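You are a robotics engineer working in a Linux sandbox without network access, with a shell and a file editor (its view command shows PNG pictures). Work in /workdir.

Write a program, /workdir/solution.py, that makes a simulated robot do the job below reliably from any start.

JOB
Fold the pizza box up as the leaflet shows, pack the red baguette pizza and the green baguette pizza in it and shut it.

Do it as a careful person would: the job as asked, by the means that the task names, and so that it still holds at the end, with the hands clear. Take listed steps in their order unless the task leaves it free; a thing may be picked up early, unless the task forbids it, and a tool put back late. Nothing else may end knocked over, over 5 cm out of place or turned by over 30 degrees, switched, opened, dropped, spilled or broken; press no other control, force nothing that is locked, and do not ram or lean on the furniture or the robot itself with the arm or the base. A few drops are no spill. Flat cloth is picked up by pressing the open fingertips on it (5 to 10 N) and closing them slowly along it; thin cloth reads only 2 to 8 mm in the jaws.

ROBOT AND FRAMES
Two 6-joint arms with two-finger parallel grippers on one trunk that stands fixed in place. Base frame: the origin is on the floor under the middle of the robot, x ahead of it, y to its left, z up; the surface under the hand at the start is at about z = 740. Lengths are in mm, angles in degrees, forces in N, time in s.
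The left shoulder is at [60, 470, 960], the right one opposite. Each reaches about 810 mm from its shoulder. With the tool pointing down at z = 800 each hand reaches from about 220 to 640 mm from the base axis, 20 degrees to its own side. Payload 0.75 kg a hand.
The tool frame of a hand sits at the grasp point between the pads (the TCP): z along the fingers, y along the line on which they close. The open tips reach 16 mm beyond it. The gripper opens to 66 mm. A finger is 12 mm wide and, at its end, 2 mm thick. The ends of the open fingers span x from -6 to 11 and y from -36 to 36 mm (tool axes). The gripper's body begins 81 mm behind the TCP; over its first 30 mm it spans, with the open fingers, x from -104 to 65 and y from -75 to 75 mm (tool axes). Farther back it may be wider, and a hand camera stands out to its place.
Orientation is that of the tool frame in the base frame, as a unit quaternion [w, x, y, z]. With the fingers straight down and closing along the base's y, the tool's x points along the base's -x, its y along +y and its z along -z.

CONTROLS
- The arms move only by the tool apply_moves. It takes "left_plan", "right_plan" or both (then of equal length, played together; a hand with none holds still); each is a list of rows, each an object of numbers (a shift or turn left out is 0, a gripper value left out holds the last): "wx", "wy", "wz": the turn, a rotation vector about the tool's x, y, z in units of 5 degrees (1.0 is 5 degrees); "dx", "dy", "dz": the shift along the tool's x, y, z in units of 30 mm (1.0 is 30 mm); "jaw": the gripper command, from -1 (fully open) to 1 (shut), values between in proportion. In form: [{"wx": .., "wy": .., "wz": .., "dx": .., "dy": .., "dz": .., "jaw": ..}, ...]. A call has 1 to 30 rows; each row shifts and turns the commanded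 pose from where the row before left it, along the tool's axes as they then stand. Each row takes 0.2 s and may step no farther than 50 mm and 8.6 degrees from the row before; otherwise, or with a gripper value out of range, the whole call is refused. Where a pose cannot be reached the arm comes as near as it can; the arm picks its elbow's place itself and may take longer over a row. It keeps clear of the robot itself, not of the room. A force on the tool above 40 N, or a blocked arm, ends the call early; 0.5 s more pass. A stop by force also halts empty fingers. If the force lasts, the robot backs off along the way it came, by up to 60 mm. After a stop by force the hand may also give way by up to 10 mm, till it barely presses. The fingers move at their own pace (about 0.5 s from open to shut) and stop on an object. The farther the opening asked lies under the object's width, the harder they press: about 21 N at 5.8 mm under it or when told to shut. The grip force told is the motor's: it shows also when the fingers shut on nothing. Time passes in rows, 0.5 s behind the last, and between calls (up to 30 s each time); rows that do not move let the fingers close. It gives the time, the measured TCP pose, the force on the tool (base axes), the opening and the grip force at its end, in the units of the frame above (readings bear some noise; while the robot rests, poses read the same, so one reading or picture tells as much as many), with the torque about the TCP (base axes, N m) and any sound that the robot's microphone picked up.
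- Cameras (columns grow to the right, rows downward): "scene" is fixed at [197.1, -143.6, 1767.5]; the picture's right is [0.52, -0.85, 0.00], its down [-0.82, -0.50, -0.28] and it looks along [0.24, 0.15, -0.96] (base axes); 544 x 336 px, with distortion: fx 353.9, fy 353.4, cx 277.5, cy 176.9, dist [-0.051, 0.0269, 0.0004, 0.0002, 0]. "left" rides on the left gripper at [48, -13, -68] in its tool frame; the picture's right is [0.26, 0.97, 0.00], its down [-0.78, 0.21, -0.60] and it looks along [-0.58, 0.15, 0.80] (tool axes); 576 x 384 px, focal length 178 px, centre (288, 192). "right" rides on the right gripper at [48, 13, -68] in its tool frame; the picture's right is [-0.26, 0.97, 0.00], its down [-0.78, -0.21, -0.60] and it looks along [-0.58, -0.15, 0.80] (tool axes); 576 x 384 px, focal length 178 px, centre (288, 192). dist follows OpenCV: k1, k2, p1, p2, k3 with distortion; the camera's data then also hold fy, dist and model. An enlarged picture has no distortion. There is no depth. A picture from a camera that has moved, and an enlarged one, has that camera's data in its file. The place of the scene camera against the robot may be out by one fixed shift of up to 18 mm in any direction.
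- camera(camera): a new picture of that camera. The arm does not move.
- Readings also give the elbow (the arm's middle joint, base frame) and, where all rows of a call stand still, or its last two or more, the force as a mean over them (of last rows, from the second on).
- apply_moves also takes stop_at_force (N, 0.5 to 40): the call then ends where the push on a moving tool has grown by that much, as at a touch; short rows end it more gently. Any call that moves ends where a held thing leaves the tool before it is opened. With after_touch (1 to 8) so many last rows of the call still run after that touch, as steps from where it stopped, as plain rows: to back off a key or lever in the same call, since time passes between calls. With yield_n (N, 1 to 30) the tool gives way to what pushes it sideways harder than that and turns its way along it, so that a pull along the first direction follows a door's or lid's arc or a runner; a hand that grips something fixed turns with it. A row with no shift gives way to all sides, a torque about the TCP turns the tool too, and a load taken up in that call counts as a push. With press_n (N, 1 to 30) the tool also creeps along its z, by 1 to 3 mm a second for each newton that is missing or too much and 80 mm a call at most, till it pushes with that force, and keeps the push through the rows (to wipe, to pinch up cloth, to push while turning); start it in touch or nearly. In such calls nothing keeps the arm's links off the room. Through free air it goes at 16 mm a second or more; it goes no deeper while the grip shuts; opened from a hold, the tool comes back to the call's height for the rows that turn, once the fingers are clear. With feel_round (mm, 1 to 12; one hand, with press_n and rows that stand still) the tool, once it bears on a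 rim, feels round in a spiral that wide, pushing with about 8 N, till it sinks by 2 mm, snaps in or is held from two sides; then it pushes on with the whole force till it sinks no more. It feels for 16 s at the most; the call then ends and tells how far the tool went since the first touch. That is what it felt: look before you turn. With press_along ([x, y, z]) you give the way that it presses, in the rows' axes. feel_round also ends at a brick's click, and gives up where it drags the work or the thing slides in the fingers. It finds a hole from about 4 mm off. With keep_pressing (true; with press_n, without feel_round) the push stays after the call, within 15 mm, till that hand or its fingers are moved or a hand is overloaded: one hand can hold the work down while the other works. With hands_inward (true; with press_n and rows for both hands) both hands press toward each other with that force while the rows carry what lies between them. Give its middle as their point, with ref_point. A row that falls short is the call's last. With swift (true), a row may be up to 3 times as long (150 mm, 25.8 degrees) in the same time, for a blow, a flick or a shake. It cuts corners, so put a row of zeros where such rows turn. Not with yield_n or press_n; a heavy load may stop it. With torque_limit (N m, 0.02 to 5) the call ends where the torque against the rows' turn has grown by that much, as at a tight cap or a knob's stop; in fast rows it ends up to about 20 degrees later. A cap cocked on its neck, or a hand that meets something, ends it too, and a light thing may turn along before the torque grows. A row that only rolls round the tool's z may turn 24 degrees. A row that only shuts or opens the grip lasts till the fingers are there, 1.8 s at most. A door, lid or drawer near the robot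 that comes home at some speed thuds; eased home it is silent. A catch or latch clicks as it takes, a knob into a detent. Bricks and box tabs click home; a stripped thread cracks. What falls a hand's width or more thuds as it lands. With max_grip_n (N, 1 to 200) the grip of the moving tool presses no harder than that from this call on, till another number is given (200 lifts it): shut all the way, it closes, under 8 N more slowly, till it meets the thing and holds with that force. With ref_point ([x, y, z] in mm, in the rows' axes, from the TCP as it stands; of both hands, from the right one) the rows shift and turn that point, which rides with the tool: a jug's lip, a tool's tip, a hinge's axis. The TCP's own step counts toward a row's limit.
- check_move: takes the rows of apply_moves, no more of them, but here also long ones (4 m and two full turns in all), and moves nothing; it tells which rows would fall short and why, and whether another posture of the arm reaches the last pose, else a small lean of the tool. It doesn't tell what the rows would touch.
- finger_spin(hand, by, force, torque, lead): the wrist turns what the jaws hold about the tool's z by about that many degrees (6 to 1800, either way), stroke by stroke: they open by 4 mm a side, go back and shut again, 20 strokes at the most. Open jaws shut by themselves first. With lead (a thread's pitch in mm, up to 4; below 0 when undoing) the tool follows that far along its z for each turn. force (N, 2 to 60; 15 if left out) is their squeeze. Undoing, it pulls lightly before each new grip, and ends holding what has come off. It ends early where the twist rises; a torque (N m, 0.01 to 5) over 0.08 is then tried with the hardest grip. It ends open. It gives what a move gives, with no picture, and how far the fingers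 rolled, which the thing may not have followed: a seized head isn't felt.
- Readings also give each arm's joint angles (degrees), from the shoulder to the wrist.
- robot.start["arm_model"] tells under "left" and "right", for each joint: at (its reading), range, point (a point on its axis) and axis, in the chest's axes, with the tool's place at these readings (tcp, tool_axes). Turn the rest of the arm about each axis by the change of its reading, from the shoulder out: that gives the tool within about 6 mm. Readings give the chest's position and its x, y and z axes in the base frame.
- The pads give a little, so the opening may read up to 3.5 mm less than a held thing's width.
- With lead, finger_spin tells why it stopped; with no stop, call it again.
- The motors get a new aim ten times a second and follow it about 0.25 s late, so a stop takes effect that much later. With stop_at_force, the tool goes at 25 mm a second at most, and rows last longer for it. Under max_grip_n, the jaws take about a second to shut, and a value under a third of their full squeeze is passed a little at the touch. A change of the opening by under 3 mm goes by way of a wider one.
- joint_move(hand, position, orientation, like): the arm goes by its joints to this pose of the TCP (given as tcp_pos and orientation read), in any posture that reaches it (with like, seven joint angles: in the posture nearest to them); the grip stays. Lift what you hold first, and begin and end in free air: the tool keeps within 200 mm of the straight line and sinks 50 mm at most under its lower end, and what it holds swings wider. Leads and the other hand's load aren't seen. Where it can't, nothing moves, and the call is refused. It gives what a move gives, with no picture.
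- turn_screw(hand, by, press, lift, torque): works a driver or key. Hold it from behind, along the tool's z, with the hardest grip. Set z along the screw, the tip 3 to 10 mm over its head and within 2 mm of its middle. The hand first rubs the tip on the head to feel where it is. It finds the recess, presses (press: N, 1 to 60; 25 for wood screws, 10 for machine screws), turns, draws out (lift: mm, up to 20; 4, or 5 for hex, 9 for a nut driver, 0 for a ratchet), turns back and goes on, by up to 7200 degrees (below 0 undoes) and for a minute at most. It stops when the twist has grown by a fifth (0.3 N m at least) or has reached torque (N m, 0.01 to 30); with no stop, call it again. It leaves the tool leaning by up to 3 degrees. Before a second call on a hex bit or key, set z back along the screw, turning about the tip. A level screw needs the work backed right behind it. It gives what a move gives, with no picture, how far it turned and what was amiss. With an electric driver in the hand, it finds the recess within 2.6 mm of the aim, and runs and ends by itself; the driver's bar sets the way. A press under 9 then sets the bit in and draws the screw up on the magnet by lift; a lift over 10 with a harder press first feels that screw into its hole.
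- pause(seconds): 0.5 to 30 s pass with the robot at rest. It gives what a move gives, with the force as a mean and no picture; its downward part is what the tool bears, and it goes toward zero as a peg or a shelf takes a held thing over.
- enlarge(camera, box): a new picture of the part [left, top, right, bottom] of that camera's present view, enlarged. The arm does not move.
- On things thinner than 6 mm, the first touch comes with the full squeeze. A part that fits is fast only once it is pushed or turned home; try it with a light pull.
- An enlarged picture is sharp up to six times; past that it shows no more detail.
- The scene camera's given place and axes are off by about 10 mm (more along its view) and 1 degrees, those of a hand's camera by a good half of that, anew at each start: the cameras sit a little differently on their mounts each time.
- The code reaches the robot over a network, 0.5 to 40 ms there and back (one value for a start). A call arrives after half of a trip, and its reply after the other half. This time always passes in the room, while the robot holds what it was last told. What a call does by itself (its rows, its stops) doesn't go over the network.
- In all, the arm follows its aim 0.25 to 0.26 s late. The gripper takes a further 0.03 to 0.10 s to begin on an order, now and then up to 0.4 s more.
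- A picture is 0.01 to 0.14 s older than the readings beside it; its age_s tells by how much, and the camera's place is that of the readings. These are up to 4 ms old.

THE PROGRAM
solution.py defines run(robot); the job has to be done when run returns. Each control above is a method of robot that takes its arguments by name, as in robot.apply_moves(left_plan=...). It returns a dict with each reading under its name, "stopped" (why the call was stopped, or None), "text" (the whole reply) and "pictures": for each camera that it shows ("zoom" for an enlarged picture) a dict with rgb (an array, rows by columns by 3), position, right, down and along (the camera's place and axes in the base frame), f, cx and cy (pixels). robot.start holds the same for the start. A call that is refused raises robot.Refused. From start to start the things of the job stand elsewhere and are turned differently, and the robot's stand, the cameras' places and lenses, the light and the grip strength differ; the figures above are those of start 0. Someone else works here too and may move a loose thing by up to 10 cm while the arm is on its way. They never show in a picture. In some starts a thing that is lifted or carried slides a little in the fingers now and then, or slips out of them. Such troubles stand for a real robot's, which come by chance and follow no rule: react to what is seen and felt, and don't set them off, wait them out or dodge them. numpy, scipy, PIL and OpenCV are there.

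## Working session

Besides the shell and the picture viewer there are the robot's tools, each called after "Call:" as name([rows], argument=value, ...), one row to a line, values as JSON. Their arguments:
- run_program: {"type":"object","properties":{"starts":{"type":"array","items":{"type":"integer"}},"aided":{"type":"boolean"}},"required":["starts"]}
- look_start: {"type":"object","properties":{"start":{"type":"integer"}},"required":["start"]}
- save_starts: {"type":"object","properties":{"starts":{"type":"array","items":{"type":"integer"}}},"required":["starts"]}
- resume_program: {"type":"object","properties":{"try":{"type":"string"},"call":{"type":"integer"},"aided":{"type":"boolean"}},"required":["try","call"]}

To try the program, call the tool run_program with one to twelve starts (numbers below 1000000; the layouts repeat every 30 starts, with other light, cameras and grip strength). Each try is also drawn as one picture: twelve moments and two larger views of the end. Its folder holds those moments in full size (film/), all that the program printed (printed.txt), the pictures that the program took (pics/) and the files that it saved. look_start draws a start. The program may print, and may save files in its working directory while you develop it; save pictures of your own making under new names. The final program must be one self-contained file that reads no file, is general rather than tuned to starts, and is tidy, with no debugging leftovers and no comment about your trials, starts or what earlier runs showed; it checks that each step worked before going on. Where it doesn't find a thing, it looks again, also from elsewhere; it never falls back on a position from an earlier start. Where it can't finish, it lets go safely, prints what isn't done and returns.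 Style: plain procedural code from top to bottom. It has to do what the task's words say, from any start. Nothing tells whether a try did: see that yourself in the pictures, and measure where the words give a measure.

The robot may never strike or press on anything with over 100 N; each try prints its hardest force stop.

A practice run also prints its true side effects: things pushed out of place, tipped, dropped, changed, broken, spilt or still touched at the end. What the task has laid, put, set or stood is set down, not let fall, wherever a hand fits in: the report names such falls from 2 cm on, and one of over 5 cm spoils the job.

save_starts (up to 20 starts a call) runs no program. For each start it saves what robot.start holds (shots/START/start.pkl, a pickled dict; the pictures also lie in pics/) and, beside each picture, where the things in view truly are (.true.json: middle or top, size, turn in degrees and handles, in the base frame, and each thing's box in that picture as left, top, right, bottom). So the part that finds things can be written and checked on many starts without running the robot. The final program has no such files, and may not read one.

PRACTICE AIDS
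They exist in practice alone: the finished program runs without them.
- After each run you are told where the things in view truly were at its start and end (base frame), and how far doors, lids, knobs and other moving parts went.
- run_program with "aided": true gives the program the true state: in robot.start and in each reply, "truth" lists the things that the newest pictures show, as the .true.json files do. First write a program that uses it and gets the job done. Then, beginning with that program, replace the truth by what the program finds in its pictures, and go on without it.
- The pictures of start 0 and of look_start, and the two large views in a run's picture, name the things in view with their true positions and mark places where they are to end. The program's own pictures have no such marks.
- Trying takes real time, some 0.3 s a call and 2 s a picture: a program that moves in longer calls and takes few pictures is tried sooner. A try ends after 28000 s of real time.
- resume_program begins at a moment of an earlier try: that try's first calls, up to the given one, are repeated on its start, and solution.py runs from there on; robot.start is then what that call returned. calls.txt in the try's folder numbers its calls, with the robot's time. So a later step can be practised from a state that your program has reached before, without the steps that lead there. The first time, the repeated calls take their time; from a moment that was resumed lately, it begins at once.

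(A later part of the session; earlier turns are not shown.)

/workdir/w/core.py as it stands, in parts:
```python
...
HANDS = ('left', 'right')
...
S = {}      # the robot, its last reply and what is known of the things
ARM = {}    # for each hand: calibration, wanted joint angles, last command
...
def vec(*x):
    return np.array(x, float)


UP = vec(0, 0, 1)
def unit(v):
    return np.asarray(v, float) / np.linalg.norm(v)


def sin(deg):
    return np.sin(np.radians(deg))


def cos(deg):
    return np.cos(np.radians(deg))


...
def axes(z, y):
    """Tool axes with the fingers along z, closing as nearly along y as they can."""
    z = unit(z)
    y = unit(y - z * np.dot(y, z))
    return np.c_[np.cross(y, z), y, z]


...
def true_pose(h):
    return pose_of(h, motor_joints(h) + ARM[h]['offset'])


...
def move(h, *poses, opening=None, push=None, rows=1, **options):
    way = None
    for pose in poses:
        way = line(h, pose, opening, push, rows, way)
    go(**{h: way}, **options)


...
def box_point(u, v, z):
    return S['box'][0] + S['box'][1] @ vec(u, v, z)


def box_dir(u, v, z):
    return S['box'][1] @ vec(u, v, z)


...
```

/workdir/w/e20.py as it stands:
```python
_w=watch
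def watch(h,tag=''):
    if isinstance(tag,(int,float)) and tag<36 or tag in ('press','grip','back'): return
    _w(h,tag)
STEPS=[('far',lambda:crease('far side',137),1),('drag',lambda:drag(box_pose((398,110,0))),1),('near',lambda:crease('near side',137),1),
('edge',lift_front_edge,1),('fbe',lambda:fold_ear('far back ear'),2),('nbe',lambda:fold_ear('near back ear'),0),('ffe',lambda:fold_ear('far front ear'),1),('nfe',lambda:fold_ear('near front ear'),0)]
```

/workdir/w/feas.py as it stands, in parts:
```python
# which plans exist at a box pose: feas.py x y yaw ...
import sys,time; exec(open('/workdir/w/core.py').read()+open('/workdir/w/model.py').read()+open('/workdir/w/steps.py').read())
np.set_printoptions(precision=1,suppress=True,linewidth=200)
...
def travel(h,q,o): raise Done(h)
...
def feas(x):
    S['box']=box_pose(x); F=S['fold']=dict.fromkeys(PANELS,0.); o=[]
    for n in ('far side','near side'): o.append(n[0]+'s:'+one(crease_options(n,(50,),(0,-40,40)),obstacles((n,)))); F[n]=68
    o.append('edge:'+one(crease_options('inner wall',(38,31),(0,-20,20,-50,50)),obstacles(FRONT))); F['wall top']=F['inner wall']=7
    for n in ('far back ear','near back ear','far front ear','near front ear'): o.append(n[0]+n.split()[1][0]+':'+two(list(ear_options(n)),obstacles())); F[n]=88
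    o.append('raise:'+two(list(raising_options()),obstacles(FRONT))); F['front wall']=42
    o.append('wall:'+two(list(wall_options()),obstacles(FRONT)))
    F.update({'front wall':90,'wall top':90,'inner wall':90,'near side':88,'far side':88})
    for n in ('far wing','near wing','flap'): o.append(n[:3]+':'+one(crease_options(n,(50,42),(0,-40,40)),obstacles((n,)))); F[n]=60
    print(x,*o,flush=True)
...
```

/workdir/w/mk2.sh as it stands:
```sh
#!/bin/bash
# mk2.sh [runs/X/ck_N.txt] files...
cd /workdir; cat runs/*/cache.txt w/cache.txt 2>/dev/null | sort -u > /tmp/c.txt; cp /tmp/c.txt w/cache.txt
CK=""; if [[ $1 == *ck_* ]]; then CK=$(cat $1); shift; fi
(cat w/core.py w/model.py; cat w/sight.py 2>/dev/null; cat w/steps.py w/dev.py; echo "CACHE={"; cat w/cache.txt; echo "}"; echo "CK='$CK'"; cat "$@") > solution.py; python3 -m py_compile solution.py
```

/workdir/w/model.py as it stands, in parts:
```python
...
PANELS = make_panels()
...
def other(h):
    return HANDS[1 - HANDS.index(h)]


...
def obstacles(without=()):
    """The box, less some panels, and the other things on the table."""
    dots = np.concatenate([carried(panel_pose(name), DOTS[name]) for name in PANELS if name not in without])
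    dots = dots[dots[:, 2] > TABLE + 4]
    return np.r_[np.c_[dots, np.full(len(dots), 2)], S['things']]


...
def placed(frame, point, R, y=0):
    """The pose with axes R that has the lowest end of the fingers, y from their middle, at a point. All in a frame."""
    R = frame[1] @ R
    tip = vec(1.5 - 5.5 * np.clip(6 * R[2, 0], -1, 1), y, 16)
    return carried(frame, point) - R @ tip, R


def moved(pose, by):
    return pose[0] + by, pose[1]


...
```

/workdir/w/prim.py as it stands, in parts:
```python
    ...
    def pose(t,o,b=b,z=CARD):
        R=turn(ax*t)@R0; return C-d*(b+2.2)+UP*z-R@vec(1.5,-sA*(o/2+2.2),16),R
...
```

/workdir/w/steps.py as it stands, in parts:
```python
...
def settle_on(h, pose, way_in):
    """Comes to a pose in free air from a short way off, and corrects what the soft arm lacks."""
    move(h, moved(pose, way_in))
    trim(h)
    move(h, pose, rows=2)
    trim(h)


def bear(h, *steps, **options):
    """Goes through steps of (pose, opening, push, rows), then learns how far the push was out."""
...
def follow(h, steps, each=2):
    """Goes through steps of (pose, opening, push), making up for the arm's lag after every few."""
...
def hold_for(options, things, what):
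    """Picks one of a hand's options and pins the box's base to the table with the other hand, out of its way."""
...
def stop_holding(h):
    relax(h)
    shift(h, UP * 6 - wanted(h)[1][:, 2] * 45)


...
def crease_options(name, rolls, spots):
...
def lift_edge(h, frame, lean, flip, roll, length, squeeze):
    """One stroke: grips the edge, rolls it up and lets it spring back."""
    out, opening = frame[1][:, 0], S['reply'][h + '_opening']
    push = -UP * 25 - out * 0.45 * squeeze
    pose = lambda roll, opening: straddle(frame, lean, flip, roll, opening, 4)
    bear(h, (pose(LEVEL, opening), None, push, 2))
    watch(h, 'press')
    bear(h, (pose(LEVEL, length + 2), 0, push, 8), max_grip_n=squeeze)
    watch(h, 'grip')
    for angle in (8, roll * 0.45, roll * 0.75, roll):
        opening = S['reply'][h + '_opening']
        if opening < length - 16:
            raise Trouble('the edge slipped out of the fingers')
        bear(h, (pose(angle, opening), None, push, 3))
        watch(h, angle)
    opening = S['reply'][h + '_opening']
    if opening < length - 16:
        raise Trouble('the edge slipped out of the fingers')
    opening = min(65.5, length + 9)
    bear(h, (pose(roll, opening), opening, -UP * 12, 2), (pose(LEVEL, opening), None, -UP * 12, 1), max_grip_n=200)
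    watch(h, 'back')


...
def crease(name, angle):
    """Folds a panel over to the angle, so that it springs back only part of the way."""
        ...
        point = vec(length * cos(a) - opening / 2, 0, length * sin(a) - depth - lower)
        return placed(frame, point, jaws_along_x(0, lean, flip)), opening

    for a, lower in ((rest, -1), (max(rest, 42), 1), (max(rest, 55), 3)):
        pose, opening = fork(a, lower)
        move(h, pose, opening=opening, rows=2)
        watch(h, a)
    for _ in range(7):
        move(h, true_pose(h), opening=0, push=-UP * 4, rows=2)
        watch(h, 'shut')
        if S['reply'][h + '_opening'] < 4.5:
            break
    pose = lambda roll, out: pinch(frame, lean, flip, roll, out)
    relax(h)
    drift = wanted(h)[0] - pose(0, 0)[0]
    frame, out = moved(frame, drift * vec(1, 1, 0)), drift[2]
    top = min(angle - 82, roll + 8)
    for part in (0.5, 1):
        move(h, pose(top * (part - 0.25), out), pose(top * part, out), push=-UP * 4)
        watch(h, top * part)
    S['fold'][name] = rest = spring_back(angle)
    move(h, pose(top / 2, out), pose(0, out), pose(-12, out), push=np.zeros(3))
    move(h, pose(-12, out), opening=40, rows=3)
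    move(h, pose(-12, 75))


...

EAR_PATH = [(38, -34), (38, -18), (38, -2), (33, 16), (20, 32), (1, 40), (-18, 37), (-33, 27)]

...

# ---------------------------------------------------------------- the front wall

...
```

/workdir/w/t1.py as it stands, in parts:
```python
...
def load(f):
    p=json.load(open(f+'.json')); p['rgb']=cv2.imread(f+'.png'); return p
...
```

Call:
run_program(starts=[22], aided=true)

```text
start 22: the program ran to its end; ended at 196 s after 140 calls; force stops 0; side effects: pizza box is still touched; pizza box right side is still touched; picture: runs/041_start22/film.png
truly, at the start (base frame, mm): pizza box middle [382.0, 96.0, 741.0], turned 2.0 degrees; red baguette pizza middle [612.0, -184.0, 761.0], turned -52.0 degrees; pizza box inside top [382.0, 98.0, 743.0], turned 2.0 degrees; green baguette pizza middle [573.0, -129.0, 761.0], turned -57.0 degrees; pizza box left back ear middle [260.0, 215.0, 741.0], turned to 0.0 degrees (shut 90.0, open 0.0); pizza box left side middle [264.0, 92.0, 741.0], turned to -0.0 degrees (shut 90.0, open 0.0); pizza box back wall middle [378.0, 219.0, 741.0], turned to -0.0 degrees (shut 90.0, open 0.0); pizza box left lid wing middle [267.0, 337.0, 741.0], turned to 0.0 degrees (shut 90.0, open 0.0); pizza box lid middle [375.0, 337.0, 741.0], turned to 0.0 degrees (shut 90.0, open 0.0); pizza box right back ear middle [496.0, 222.0, 741.0], turned to 0.0 degrees (shut 90.0, open 0.0); pizza box right side middle [500.0, 99.0, 741.0], turned to 0.0 degrees (shut 90.0, open 0.0); pizza box left front ear middle [267.0, -30.0, 741.0], turned to -0.0 degrees (shut 90.0, open 0.0); pizza box front wall middle [385.0, -27.0, 741.0], turned to -0.0 degrees (shut 90.0, open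 0.0); pizza box wall top middle [386.0, -57.0, 741.0], turned to -0.0 degrees (shut 90.0, open 0.0); pizza box right lid wing middle [483.0, 344.0, 741.0], turned to 0.0 degrees (shut 90.0, open 0.0); pizza box inner wall middle [387.0, -87.0, 741.0], turned to -0.0 degrees (shut 90.0, open 0.0)
truly, at the end (base frame, mm): pizza box middle [378.0, 117.0, 743.0], turned 3.0 degrees; red baguette pizza middle [612.0, -184.0, 761.0], turned -52.0 degrees; pizza box inside top [378.0, 118.0, 744.0], turned 3.0 degrees; green baguette pizza middle [573.0, -129.0, 761.0], turned -57.0 degrees; pizza box right side middle [463.0, 120.0, 768.0], turned to 105.4 degrees (shut 90.0, open 0.0); pizza box left side middle [277.0, 112.0, 767.0], turned to 69.0 degrees (shut 90.0, open 0.0); pizza box right back ear middle [449.0, 241.0, 767.0], turned to 16.6 degrees (shut 90.0, open 0.0); pizza box front wall middle [384.0, -7.0, 742.0], turned to 1.1 degrees (shut 90.0, open 0.0); pizza box left front ear middle [282.0, -11.0, 766.0], turned to -1.1 degrees (shut 90.0, open 0.0); pizza box back wall middle [373.0, 240.0, 743.0], turned to -3.1 degrees (shut 90.0, open 0.0); pizza box wall top middle [385.0, -36.0, 742.0], turned to -1.3 degrees (shut 90.0, open 0.0); pizza box left back ear middle [271.0, 234.0, 769.0], turned to -1.1 degrees (shut 90.0, open 0.0); pizza box inner wall middle [387.0, -66.0, 745.0], turned to 7.1 degrees (shut 90.0, open 0.0); pizza box right front ear middle [469.0, -2.0, 767.0], turned to -1.0 degrees (shut 90.0, open 0.0); pizza box right lid wing middle [475.0, 366.0, 742.0], turned to 0.3 degrees (shut 90.0, open 0.0); pizza box lid middle [367.0, 358.0, 741.0], turned to 2.4 degrees (shut 90.0, open 0.0)
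truly, parts that move: pizza box left back ear turns from 90 (shut) to 0 (open) degrees: 0 at the start, -1.5 to 0.5 on the way, -1.1 at the end; pizza box left side turns from 90 (shut) to 0 (open) degrees: -0 at the start, -0 to 137 on the way, 69 at the end; pizza box back wall turns from 90 (shut) to 0 (open) degrees: -0 at the start, -5.5 to 0.4 on the way, -3.1 at the end; pizza box left lid wing turns from 90 (shut) to 0 (open) degrees: 0 at the start, 0 to 0.5 on the way, 0.5 at the end; pizza box lid turns from 90 (shut) to 0 (open) degrees: 0 at the start, -0.2 to 4.3 on the way, 2.4 at the end; pizza box right back ear turns from 90 (shut) to 0 (open) degrees: 0 at the start, -1.9 to 19.5 on the way, 16.6 at the end; pizza box right side turns from 90 (shut) to 0 (open) degrees: 0 at the start, 0 to 137.6 on the way, 105.4 at the end; pizza box left front ear turns from 90 (shut) to 0 (open) degrees: -0 at the start, -1.5 to 0.4 on the way, -1.1 at the end
6, 2, 8] o 11.7 25.2 
   l shut [106, 52, 28] e [2, 0, -1] f [-3, 1, 5] o 9.8 21.7 
   l shut [105, 52, 30] e [1, 0, -1] f [-2, 2, 4] o 8.7 18.2 
   l shut [104, 53, 31] e [1, -1, -1] f [-2, 2, 1] o 7.3 13.7 
   l shut [104, 54, 32] e [0, -1, -1] f [-3, 2, 1] o 6.5 11.8 
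   l shut [106, 59, 33] e [-2, -4, -1] f [-4, 2, 1] o 2.8 26.0 
   l 50 [86, 61, 23] e [-4, -3, -1] f [0, -1, 8] o 2.0 26.0 
LOOK far 49 [400, 118, 742] 3.0 fbe=-1
  [ck step 1 call 50]
LOOK drag 60 [399, 106, 742] 0.0 fbe=-1
  [ck step 2 call 61]
   l landed 0 1 42 [-93, 42, 3] e [1, -2, -1] f [-1, 2, 20] o 65.8 0.2 
   l 42 [-85, 42, 3] e [0, -2, 0] f [-13, 1, 29] o 49.5 18.1 
   l 42 [-85, 43, 2] e [0, -3, 0] f [-6, 0, 25] o 46.9 11.2 
   l 42 [-85, 45, 1] e [2, -4, 0] f [-6, 0, 24] o 42.6 11.2 
   l 42 [-112, 42, 11] e [-2, 2, 0] f [2, -2, -1] o 30.2 1.8 
   l 55 [-110, 41, 17] e [0, 3, 0] f [-2, 0, 0] o 19.9 4.0 
   l shut [-102, 39, 23] e [-8, 2, -6] f [2, 2, 8] o 2.8 25.3 
   l 50 [-83, 38, 16] e [-2, 2, -1] f [-2, 1, 6] o 2.1 25.8 
LOOK near 99 [389, 107, 742] 1.0 ns=69 nbe=-1 fbe=-1
  [ck step 3 call 100]
   r landed 15 -1 31 [-47, -157, 4] e [2, 0, 0] f [-2, 0, 17] o 62.9 0.0 
LOOK edge 115 [381, 116, 742] 2.0 ns=69 nbe=-1 fbe=-1
  [ck step 4 call 116]
   r holds [-50, -19, 2] e [0, -1, 1] f [0, -1, 25] o 0.0 20.4 2.0 ns=69 fs=69 nfe=-1 ffe=-1 nbe=-1 fbe=-1 T=-1 I=7
   l  [102, 124, 19] e [3, -1, 4] f [4, -1, -1] o 17.4 0.1 2.0 ns=69 fs=95 nfe=-1 ffe=-1 nbe=-1 fbe=18 T=-1 I=7
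   l  [103, 127, 25] e [-15, -22, -1] f [10, 7, -2] o 50.3 0.1 3.0 t1 ns=69 fs=105 nfe=-1 ffe=-1 nbe=-1 fbe=20 F=1 T=-1 I=7 B=-4 lid=3
   l  [112, 102, 33] e [-25, -32, -8] f [3, 19, 8] o 55.2 0.0 3.0 t1 ns=69 fs=106 nfe=-1 ffe=-1 nbe=-1 fbe=19 F=1 T=-1 I=7 B=-4 lid=4
   l  [99, 48, 30] e [-5, 4, -6] f [4, 7, 6] o 28.5 0.2 3.0 t1 ns=69 fs=110 nfe=-1 ffe=-1 nbe=-1 fbe=19 F=2 T=-1 I=7 B=-6 lid=4
   l  [92, 42, 28] e [2, 9, -4] f [4, 3, 6] o 0.1 20.3 3.0 ns=69 fs=101 nfe=-1 ffe=-1 nbe=-1 fbe=18 F=1 T=-1 I=7 B=-2 lid=1
   l pressed [92, 42, 27] e [2, 10, -3] f [8, -1, 6] o 0.1 20.9 3.0 ns=69 fs=102 nfe=-1 ffe=-1 nbe=-1 fbe=17 F=1 T=-1 I=7 B=-2 lid=2
   TEXT 195.9 left hand out of reach, approached as far as the arm can: row 1 (row 1: the arm can't take that pose from this posture; short by 0.0 mm and 3.0 degrees)
EXC Trouble('the arm stopped: it fell short') [('<lambda>', 1176), ('fold_ear', 994), ('move', 252), ('go', 205)]
[378, 117, 743] 3.0 t1 ns=69 fs=105 nfe=-1 ffe=-1 nbe=-1 fbe=17 F=1 T=-1 I=7 B=-3 lid=2
```

```bash
cd /workdir; head -16 runs/041_start22/printed.txt; python3 - <<'E'
import pickle,numpy as np
np.set_printoptions(precision=1,suppress=True,linewidth=200)
L=pickle.load(open('runs/041_start22/log.pkl','rb'))
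for a,r,b in L[-8:]: print(r['time_s'],a['left'][0],r['left_joint angles'])
s=pickle.load(open('shots/22/start.pkl','rb'))
print([j['range'] for j in s['arm_model']['left']['joints']] if 'joints' in s['arm_model']['left'] else s['arm_model']['left'])
E
```

```text
delta [-2.6 -3.2  0. ]
LOOK start 5 [382, 96, 741] 2.0 
  [ck step 0 call 6]
   l landed 0 1 42 [90, 40, 3] e [2, 0, 0] f [-6, 3, 20] o 65.1 0.1 
   l 42 [77, 41, 5] e [6, -1, -4] f [1, 7, 31] o 44.3 19.9 
   l 42 [76, 43, 4] e [8, -3, -2] f [-4, 8, 31] o 45.9 11.9 
   l 42 [77, 48, 2] e [6, -7, -1] f [-2, 6, 29] o 45.4 12.6 
   l 42 [113, 55, 11] e [-6, -6, 0] f [1, 0, 0] o 31.3 2.9 
   l 55 [109, 54, 18] e [-6, -6, -1] f [4, -2, 2] o 21.3 7.0 
   l shut [108, 52, 27] e [1, 2, -8] f [-6, 2, 8] o 11.7 25.2 
   l shut [106, 52, 28] e [2, 0, -1] f [-3, 1, 5] o 9.8 21.7 
   l shut [105, 52, 30] e [1, 0, -1] f [-2, 2, 4] o 8.7 18.2 
   l shut [104, 53, 31] e [1, -1, -1] f [-2, 2, 1] o 7.3 13.7 
   l shut [104, 54, 32] e [0, -1, -1] f [-3, 2, 1] o 6.5 11.8 
   l shut [106, 59, 33] e [-2, -4, -1] f [-4, 2, 1] o 2.8 26.0 
   l 50 [86, 61, 23] e [-4, -3, -1] f [0, -1, 8] o 2.0 26.0 
185.8 [ -20.5   42.8   82.6  -19.6   55.8 -102.2] [19.7, 43.0, 0.0, 82.0, 20.0, 57.3, 102.6]
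187.2 [ -21.6   39.2   89.2  -20.4   52.7 -101.9] [20.8, 39.8, 0.0, 88.8, 20.8, 54.3, 102.2]
188.6 [ -24.4   37.9   91.4  -20.8   51.1 -104.2] [20.8, 37.7, 0.0, 91.1, 20.5, 51.7, 104.7]
190.4 [ -28.3   40.    87.1  -20.3   52.1 -108.8] [23.3, 39.1, 0.0, 86.6, 19.4, 53.1, 108.2]
191.7 [ -29.6   42.8   81.8  -19.7   54.1 -111.1] [28.8, 42.5, 0.0, 80.8, 20.6, 55.1, 112.1]
193.1 [ -29.6   42.8   81.8  -19.7   54.1 -111.1] [29.7, 42.7, 0.0, 80.8, 20.5, 55.3, 112.1]
194.0 [ -29.6   42.8   81.8  -19.7   54.1 -111.1] [29.7, 42.7, 0.0, 81.1, 20.7, 54.8, 111.7]
195.9 [ -29.6   42.8   81.8  -19.7   54.1 -111.1] [29.3, 42.7, 0.0, 81.0, 21.0, 53.9, 111.6]
{'at': [50.35, 8.36, 0.01, 76.77, 0.03, 96.07, 50.07], 'range': [[-175.0, 175.0], [-104.0, 70.0], [0.0, 0.0], [2.0, 178.0], [-175.0, 175.0], [-105.0, 126.0], [-175.0, 175.0]], 'point': [[60.0, 470.0, -48.0], [60.0, 470.0, 0.0], [60.0, 470.0, 0.0], [125.4, 391.0, 288.1], [252.6, 237.6, 305.1], [316.2, 160.9, 313.6], [314.7, 162.5, 208.9]], 'axis': [[0.0, 0.0, -1.0], [0.77, 0.6381, 0.0], [0.0, 0.0, 0.0], [0.77, 0.6381, 0.0], [-0.6358, 0.7672, -0.0848], [0.77, 0.6381, -0.0005], [0.0138, -0.0159, 0.9998]], 'slides': [False, False, False, False, False, False, False], 'tcp': [313.5, 164.1, 113.9], 'tool_axes': [[-0.9999, 0.004, 0.0131], [0.0042, 0.9999, 0.0158], [-0.013, 0.0159, -0.9998]]}
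```

```bash
cd /workdir
python3 - <<'E'
s=open('/workdir/w/steps.py').read()
s=s.replace("move(h, true_pose(h), opening=0, push=-UP * 4, rows=2)","move(h, true_pose(h), opening=0, push=-UP * 4, rows=4, max_grip_n=32)")
s=s.replace("move(h, pose(-12, out), opening=40, rows=3)","move(h, pose(-12, out), opening=40, rows=3, max_grip_n=200)")
s=s.replace("bear(h, (pose(angle, opening), None, push, 3))","bear(h, (pose(angle, opening), None, push, 5))")
old=s[s.index("EAR_PATH ="):s.index("# ---------------------------------------------------------------- the front wall")]
new='''EAR_PATH = [(42, -32), (42, -20), (42, -6), (40, 11), (32, 28), (18, 40), (1, 44), (-17, 42), (-31, 31), (-38, 18), (-39, 8)]


def ear_steps(name, lean, slant, flip):
    """The outer fingertip sweeps the ear round, low down, so that the side hardly gives way."""
    side = PANELS[name][0]
    out, inward = box_dir(*PANELS[name][2], 0), -box_dir(*PANELS[side][2], 0)
    tool = axes(-(UP * cos(slant) + inward * sin(slant)) * cos(lean) - out * sin(lean),
                (inward * cos(slant) - UP * sin(slant)) * flip)
    corner = box_point(PANELS[side][1][0], PANELS[name][1][1], 19), np.eye(3)
    steps = []
    for (x, n), (x0, n0) in zip(EAR_PATH, EAR_PATH[:1] + EAR_PATH):
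        push = 3 * unit(out * (x - x0) + inward * (n - n0)) if n > -10 else np.zeros(3)
        steps.append((placed(corner, out * x + inward * n, tool, -flip * 31), 62, push))
    return steps


def ear_options(name):
    for h, lean, slant, flip in product(HANDS, (10, 22, 32, 42), (-14, -7, 0, 7), (1, -1)):
        steps = ear_steps(name, lean, slant, flip)
        plan = [(moved(steps[0][0], UP * 55), 62)] + [step[:2] for step in steps[::2]]
        yield h, abs(lean - 25) / 10 + abs(slant + 11) / 4, plan + [(moved(steps[-1][0], UP * 65), 62)], steps


def fold_ear(name):
    (h, _, plan, steps), hover = hold_for(ear_options(name), obstacles(), name)
    ARM[h]['tip'] = vec(1.5, 0, 16)
    travel(h, hover, 62)
    settle_on(h, steps[0][0], UP * 45)
    follow(h, steps[1:])
    move(h, steps[-4][0], moved(steps[-5][0], UP * 65), push=np.zeros(3), rows=3)
    S['fold'][name] = 80
    stop_holding(other(h))


'''
s=s.replace(old,new)
open('/workdir/w/steps.py','w').write(s)
s=open('/workdir/w/feas.py').read()
s=s.replace("crease_options(n,(50,),","crease_options(n,(50,42),")
open('/workdir/w/feas.py','w').write(s)
E
python3 w/feas.py 381 116 0 400 110 0 400 160 0 390 220 0 400 60 0
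sed -i "s/('fbe',lambda:fold_ear('far back ear'),2)/('fbe',lambda:fold_ear('far back ear'),2)/; s/('nbe',lambda:fold_ear('near back ear'),0)/('drag',lambda:drag(box_pose((402,100,0))),0),('nbe',lambda:fold_ear('near back ear'),0)/" w/e20.py; w/mk2.sh runs/041_start22/ck_116.txt w/e20.py
```

```text
[381.0, 116.0, 0.0] fs:l9 ns:l4 edge:r5 fb:l11 nb:l10 ff:r8 nf:r11 raise:r11 wall:r7 far:l7 nea:l8 fla:l10
[400.0, 110.0, 0.0] fs:l9 ns:l9 edge:r5 fb:l11 nb:l10 ff:r7 nf:r11 raise:r11 wall:r5 far:l7 nea:l10 fla:l10
[400.0, 160.0, 0.0] fs:l10 ns:l10 edge:l6 fb:l10 nb:l10 ff:r-1 nf:r11 raise:r11 wall:r-3 far:l6 nea:l8 fla:l10
[390.0, 220.0, 0.0] fs:l9 ns:l10 edge:l12 fb:l5 nb:l5 ff:--l4 nf:r6 raise:r11 wall:--l-1 far:l-0 nea:l8 fla:l10
[400.0, 60.0, 0.0] fs:l-1 ns:l6 edge:r9 fb:l11 nb:l10 ff:r10 nf:r10 raise:r11 wall:r11 far:l7 nea:l10 fla:l10
7.8299267292022705
```

Call:
resume_program(try="041_start22", call=116, aided=true)

```text
start 22: the program ran to its end; ended at 344 s after 103 calls; force stops 0; side effects: none; picture: runs/042_start22/film.png
truly, at the start (base frame, mm): pizza box middle [382.0, 96.0, 741.0], turned 2.0 degrees; red baguette pizza middle [612.0, -184.0, 761.0], turned -52.0 degrees; pizza box inside top [382.0, 98.0, 743.0], turned 2.0 degrees; green baguette pizza middle [573.0, -129.0, 761.0], turned -57.0 degrees; pizza box left back ear middle [260.0, 215.0, 741.0], turned to 0.0 degrees (shut 90.0, open 0.0); pizza box left side middle [264.0, 92.0, 741.0], turned to -0.0 degrees (shut 90.0, open 0.0); pizza box back wall middle [378.0, 219.0, 741.0], turned to -0.0 degrees (shut 90.0, open 0.0); pizza box left lid wing middle [267.0, 337.0, 741.0], turned to 0.0 degrees (shut 90.0, open 0.0); pizza box lid middle [375.0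, 337.0, 741.0], turned to 0.0 degrees (shut 90.0, open 0.0); pizza box right back ear middle [496.0, 222.0, 741.0], turned to 0.0 degrees (shut 90.0, open 0.0); pizza box right side middle [500.0, 99.0, 741.0], turned to 0.0 degrees (shut 90.0, open 0.0); pizza box left front ear middle [267.0, -30.0, 741.0], turned to -0.0 degrees (shut 90.0, open 0.0); pizza box front wall middle [385.0, -27.0, 741.0], turned to -0.0 degrees (shut 90.0, open 0.0); pizza box wall top middle [386.0, -57.0, 741.0], turned to -0.0 degrees (shut 90.0, open 0.0); pizza box right lid wing middle [483.0, 344.0, 741.0], turned to 0.0 degrees (shut 90.0, open 0.0); pizza box inner wall middle [387.0, -87.0, 741.0], turned to -0.0 degrees (shut 90.0, open 0.0)
truly, at the end (base frame, mm): pizza box middle [406.0, 104.0, 741.0], turned 0.0 degrees; red baguette pizza middle [612.0, -184.0, 761.0], turned -52.0 degrees; pizza box inside top [406.0, 105.0, 743.0], turned 0.0 degrees; green baguette pizza middle [573.0, -129.0, 761.0], turned -57.0 degrees; red napkin middle [386.0, -402.0, 757.0], its own corners [[403.0, -472.0, 741.0], [484.0, -377.0, 764.0], [423.0, -279.0, 741.0], [307.0, -412.0, 741.0]], 34% lying open; pizza box lid flap middle [405.0, 458.0, 742.0], turned to 0.1 degrees (shut 90.0, open 0.0); pizza box left lid wing middle [297.0, 348.0, 742.0], turned to 0.4 degrees (shut 90.0, open 0.0); pizza box lid middle [405.0, 345.0, 742.0], turned to -0.0 degrees (shut 90.0, open 0.0); pizza box left back ear middle [327.0, 198.0, 779.0], turned to 86.5 degrees (shut 90.0, open 0.0); pizza box right lid wing middle [513.0, 349.0, 742.0], turned to 0.2 degrees (shut 90.0, open 0.0); pizza box back wall middle [406.0, 227.0, 742.0], turned to 0.0 degrees (shut 90.0, open 0.0);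 brown pot lid middle [441.0, 652.0, 747.0], turned 90.0 degrees; pizza box right back ear middle [488.0, 200.0, 780.0], turned to 84.6 degrees (shut 90.0, open 0.0); yellow dish cloth middle [614.0, -403.0, 754.0], its own corners [[714.0, -404.0, 751.0], [663.0, -365.0, 741.0], [511.0, -377.0, 741.0], [633.0, -517.0, 742.0]], 37% lying open; blue pot lid middle [536.0, 652.0, 747.0], turned 90.0 degrees; pizza box left side middle [302.0, 103.0, 765.0], turned to 60.5 degrees (shut 90.0, open 0.0)
truly, parts that move: pizza box left back ear turns from 90 (shut) to 0 (open) degrees: 0 at the start, -1.5 to 170.5 on the way, 86.5 at the end; pizza box left side turns from 90 (shut) to 0 (open) degrees: -0 at the start, -0 to 137 on the way, 60.5 at the end; pizza box back wall turns from 90 (shut) to 0 (open) degrees: -0 at the start, -0.4 to 0.4 on the way, 0 at the end; pizza box left lid wing turns from 90 (shut) to 0 (open) degrees: 0 at the start, 0 to 0.5 on the way, 0.4 at the end; pizza box lid turns from 90 (shut) to 0 (open) degrees: 0 at the start, -0.2 to 0.3 on the way, -0 at the end; pizza box right back ear turns from 90 (shut) to 0 (open) degrees: 0 at the start, -1.9 to 167.3 on the way, 84.6 at the end; pizza box right side turns from 90 (shut) to 0 (open) degrees: 0 at the start, 0 to 137.6 on the way, 55.4 at the end; pizza box left front ear turns from 90 (shut) to 0 (open) degrees: -0 at the start, -1.5 to 171.8 on the way, 87.6 at the end
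   r holds [-50, -19, 2] e [0, -1, 1] f [0, -2, 24] o 0.2 20.4 2.0 ns=69 fs=69 nfe=-1 ffe=-1 nbe=-1 fbe=-1 T=-1 I=7
   l  [64, 130, 27] e [4, 0, 2] f [5, -1, -1] o 62.1 0.9 2.0 ns=69 fs=72 nfe=-1 ffe=-1 nbe=-1 fbe=13 T=-1 I=7
   l  [31, 119, 27] e [3, 1, 1] f [3, 0, -2] o 62.0 0.5 2.0 ns=69 fs=78 nfe=-1 ffe=-1 nbe=-1 fbe=65 T=-1 I=7
   l  [19, 84, 31] e [-1, 5, -3] f [-2, 2, 1] o 62.0 0.1 2.0 ns=69 fs=69 nfe=-1 ffe=-1 nbe=-1 fbe=111 T=-1 I=7
   l  [35, 59, 31] e [-4, -2, -2] f [-3, 2, 1] o 62.0 0.1 2.0 ns=69 fs=62 nfe=-1 ffe=-1 nbe=-1 fbe=143 T=-1 I=7
   l  [60, 53, 29] e [-6, -4, -1] f [-3, 2, 1] o 61.8 0.1 2.0 ns=69 fs=57 nfe=-1 ffe=-1 nbe=-1 fbe=167 T=-1 I=7
LOOK fbe 142 [380, 116, 741] 2.0 ns=69 fs=57? nfe=-1? ffe=-1? nbe=-1 fbe=85 T=-1? I=7?
  [ck step 5 call 143]
LOOK drag 153 [407, 103, 742] 0.0 ns=69 fs=57? nfe=-1? ffe=-1? nbe=-1 fbe=85 T=-1? I=7?
  [ck step 6 call 154]
LOOK nbe 176 [407, 103, 741] 0.0 ns=58 fs=57? nfe=-1? ffe=-1? nbe=87 fbe=85 T=-1? I=7?
  [ck step 7 call 177]
   l holds [-52, 23, 3] e [1, -3, 0] f [0, 0, 22] o 0.0 20.3 
   r  [60, -132, 14] e [7, 1, 9] f [4, 2, -1] o 62.1 0.3 
   r  [27, -119, 20] e [5, -2, 3] f [3, 1, -1] o 62.1 0.6 
   r  [19, -87, 29] e [-2, -3, -7] f [-3, -3, 2] o 61.8 0.1 
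   r  [37, -60, 27] e [-7, 1, -4] f [-3, -4, 1] o 61.8 0.1 
   r  [62, -55, 26] e [-10, 5, -3] f [-5, -3, 1] o 61.7 0.0 
LOOK ffe 197 [406, 104, 741] 0.0 ns=58 fs=57? nfe=-1? ffe=-1? nbe=86 fbe=85 T=-1? I=7?
  [ck step 8 call 198]
LOOK nfe 218 [406, 104, 741] 0.0 ns=60 fs=57? nfe=-1? ffe=-1? nbe=86 fbe=85 T=-1? I=7?
  [ck step 9 call 219]
```

```bash
cd /workdir && ls w && wc -l w/*.py
```

```text
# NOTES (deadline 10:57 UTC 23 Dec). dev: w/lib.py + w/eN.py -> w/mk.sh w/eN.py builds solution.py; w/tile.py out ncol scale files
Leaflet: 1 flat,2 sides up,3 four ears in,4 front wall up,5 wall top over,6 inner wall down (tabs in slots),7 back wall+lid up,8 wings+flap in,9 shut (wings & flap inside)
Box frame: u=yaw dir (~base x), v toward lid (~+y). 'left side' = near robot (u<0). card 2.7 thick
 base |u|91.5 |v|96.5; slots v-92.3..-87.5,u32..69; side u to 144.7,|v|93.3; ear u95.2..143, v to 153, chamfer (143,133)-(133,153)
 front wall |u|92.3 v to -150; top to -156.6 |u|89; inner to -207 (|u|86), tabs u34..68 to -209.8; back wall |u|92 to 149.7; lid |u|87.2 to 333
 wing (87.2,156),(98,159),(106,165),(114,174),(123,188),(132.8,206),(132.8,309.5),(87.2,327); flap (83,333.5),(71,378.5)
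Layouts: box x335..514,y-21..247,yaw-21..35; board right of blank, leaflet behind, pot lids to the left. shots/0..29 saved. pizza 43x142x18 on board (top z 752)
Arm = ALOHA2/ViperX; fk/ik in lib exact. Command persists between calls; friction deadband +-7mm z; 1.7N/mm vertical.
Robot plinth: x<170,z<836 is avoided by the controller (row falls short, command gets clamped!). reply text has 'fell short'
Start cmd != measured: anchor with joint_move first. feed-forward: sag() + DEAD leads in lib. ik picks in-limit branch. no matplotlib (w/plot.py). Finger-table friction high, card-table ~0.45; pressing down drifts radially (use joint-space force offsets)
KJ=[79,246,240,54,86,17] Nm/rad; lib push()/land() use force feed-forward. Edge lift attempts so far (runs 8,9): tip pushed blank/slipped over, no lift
w/dry.py START = kinematic dry run of solution.py (catches reach errors). Friction lift on the edge is unreliable (run 18: only 1 of 7; tip climbs as lateral force grows)
Run 19: friction lift WORKS 12/12 with inner face of open finger, tilt 8-22deg (ramp), N=12, land with Fz=-5, IF the tip's LOW corner leads (y-tilt 0, or y-tilt with yaw 15 so low corner touches first). Slip = tip jumps inward (detect by reading). Lift force ~4N at 9deg.
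bun.py
cache.txt
core.py
dev.py
dev_old.py
dry.py
e1.py
e10.py
e11.py
e12.py
e13.py
e14.py
e15.py
e16.py
e17.py
e18.py
e19.py
e2.py
e20.py
e3.py
e4.py
e5.py
e6.py
e7.py
e8.py
e9.py
feas.py
geo.py
lay.py
lg.py
lib.py
m0.png
m1.png
m2.png
mk.sh
mk2.sh
model.py
mont.py
ov.py
plot.py
prim.py
rect0.png
steps.py
t.png
t1.py
t2.png
t2.py
t3.py
t4.py
t5.py
t6.py
t7.py
tile.py
top.py
vis.py
    25 w/bun.py
   532 w/core.py
    97 w/dev.py
    44 w/dev_old.py
    40 w/dry.py
    30 w/e1.py
    23 w/e10.py
    14 w/e11.py
    21 w/e12.py
    35 w/e13.py
    19 w/e14.py
    26 w/e15.py
    27 w/e16.py
     4 w/e17.py
     3 w/e18.py
    10 w/e19.py
    12 w/e2.py
     6 w/e20.py
    27 w/e3.py
    19 w/e4.py
    15 w/e5.py
    35 w/e6.py
    28 w/e7.py
    35 w/e8.py
    20 w/e9.py
    28 w/feas.py
    21 w/geo.py
    13 w/lay.py
     7 w/lg.py
   225 w/lib.py
   190 w/model.py
    15 w/mont.py
    13 w/ov.py
    19 w/plot.py
    96 w/prim.py
   338 w/steps.py
    19 w/t1.py
    46 w/t2.py
    14 w/t3.py
    15 w/t4.py
    14 w/t5.py
    14 w/t6.py
    28 w/t7.py
    12 w/tile.py
    12 w/top.py
    54 w/vis.py
  2340 total
```

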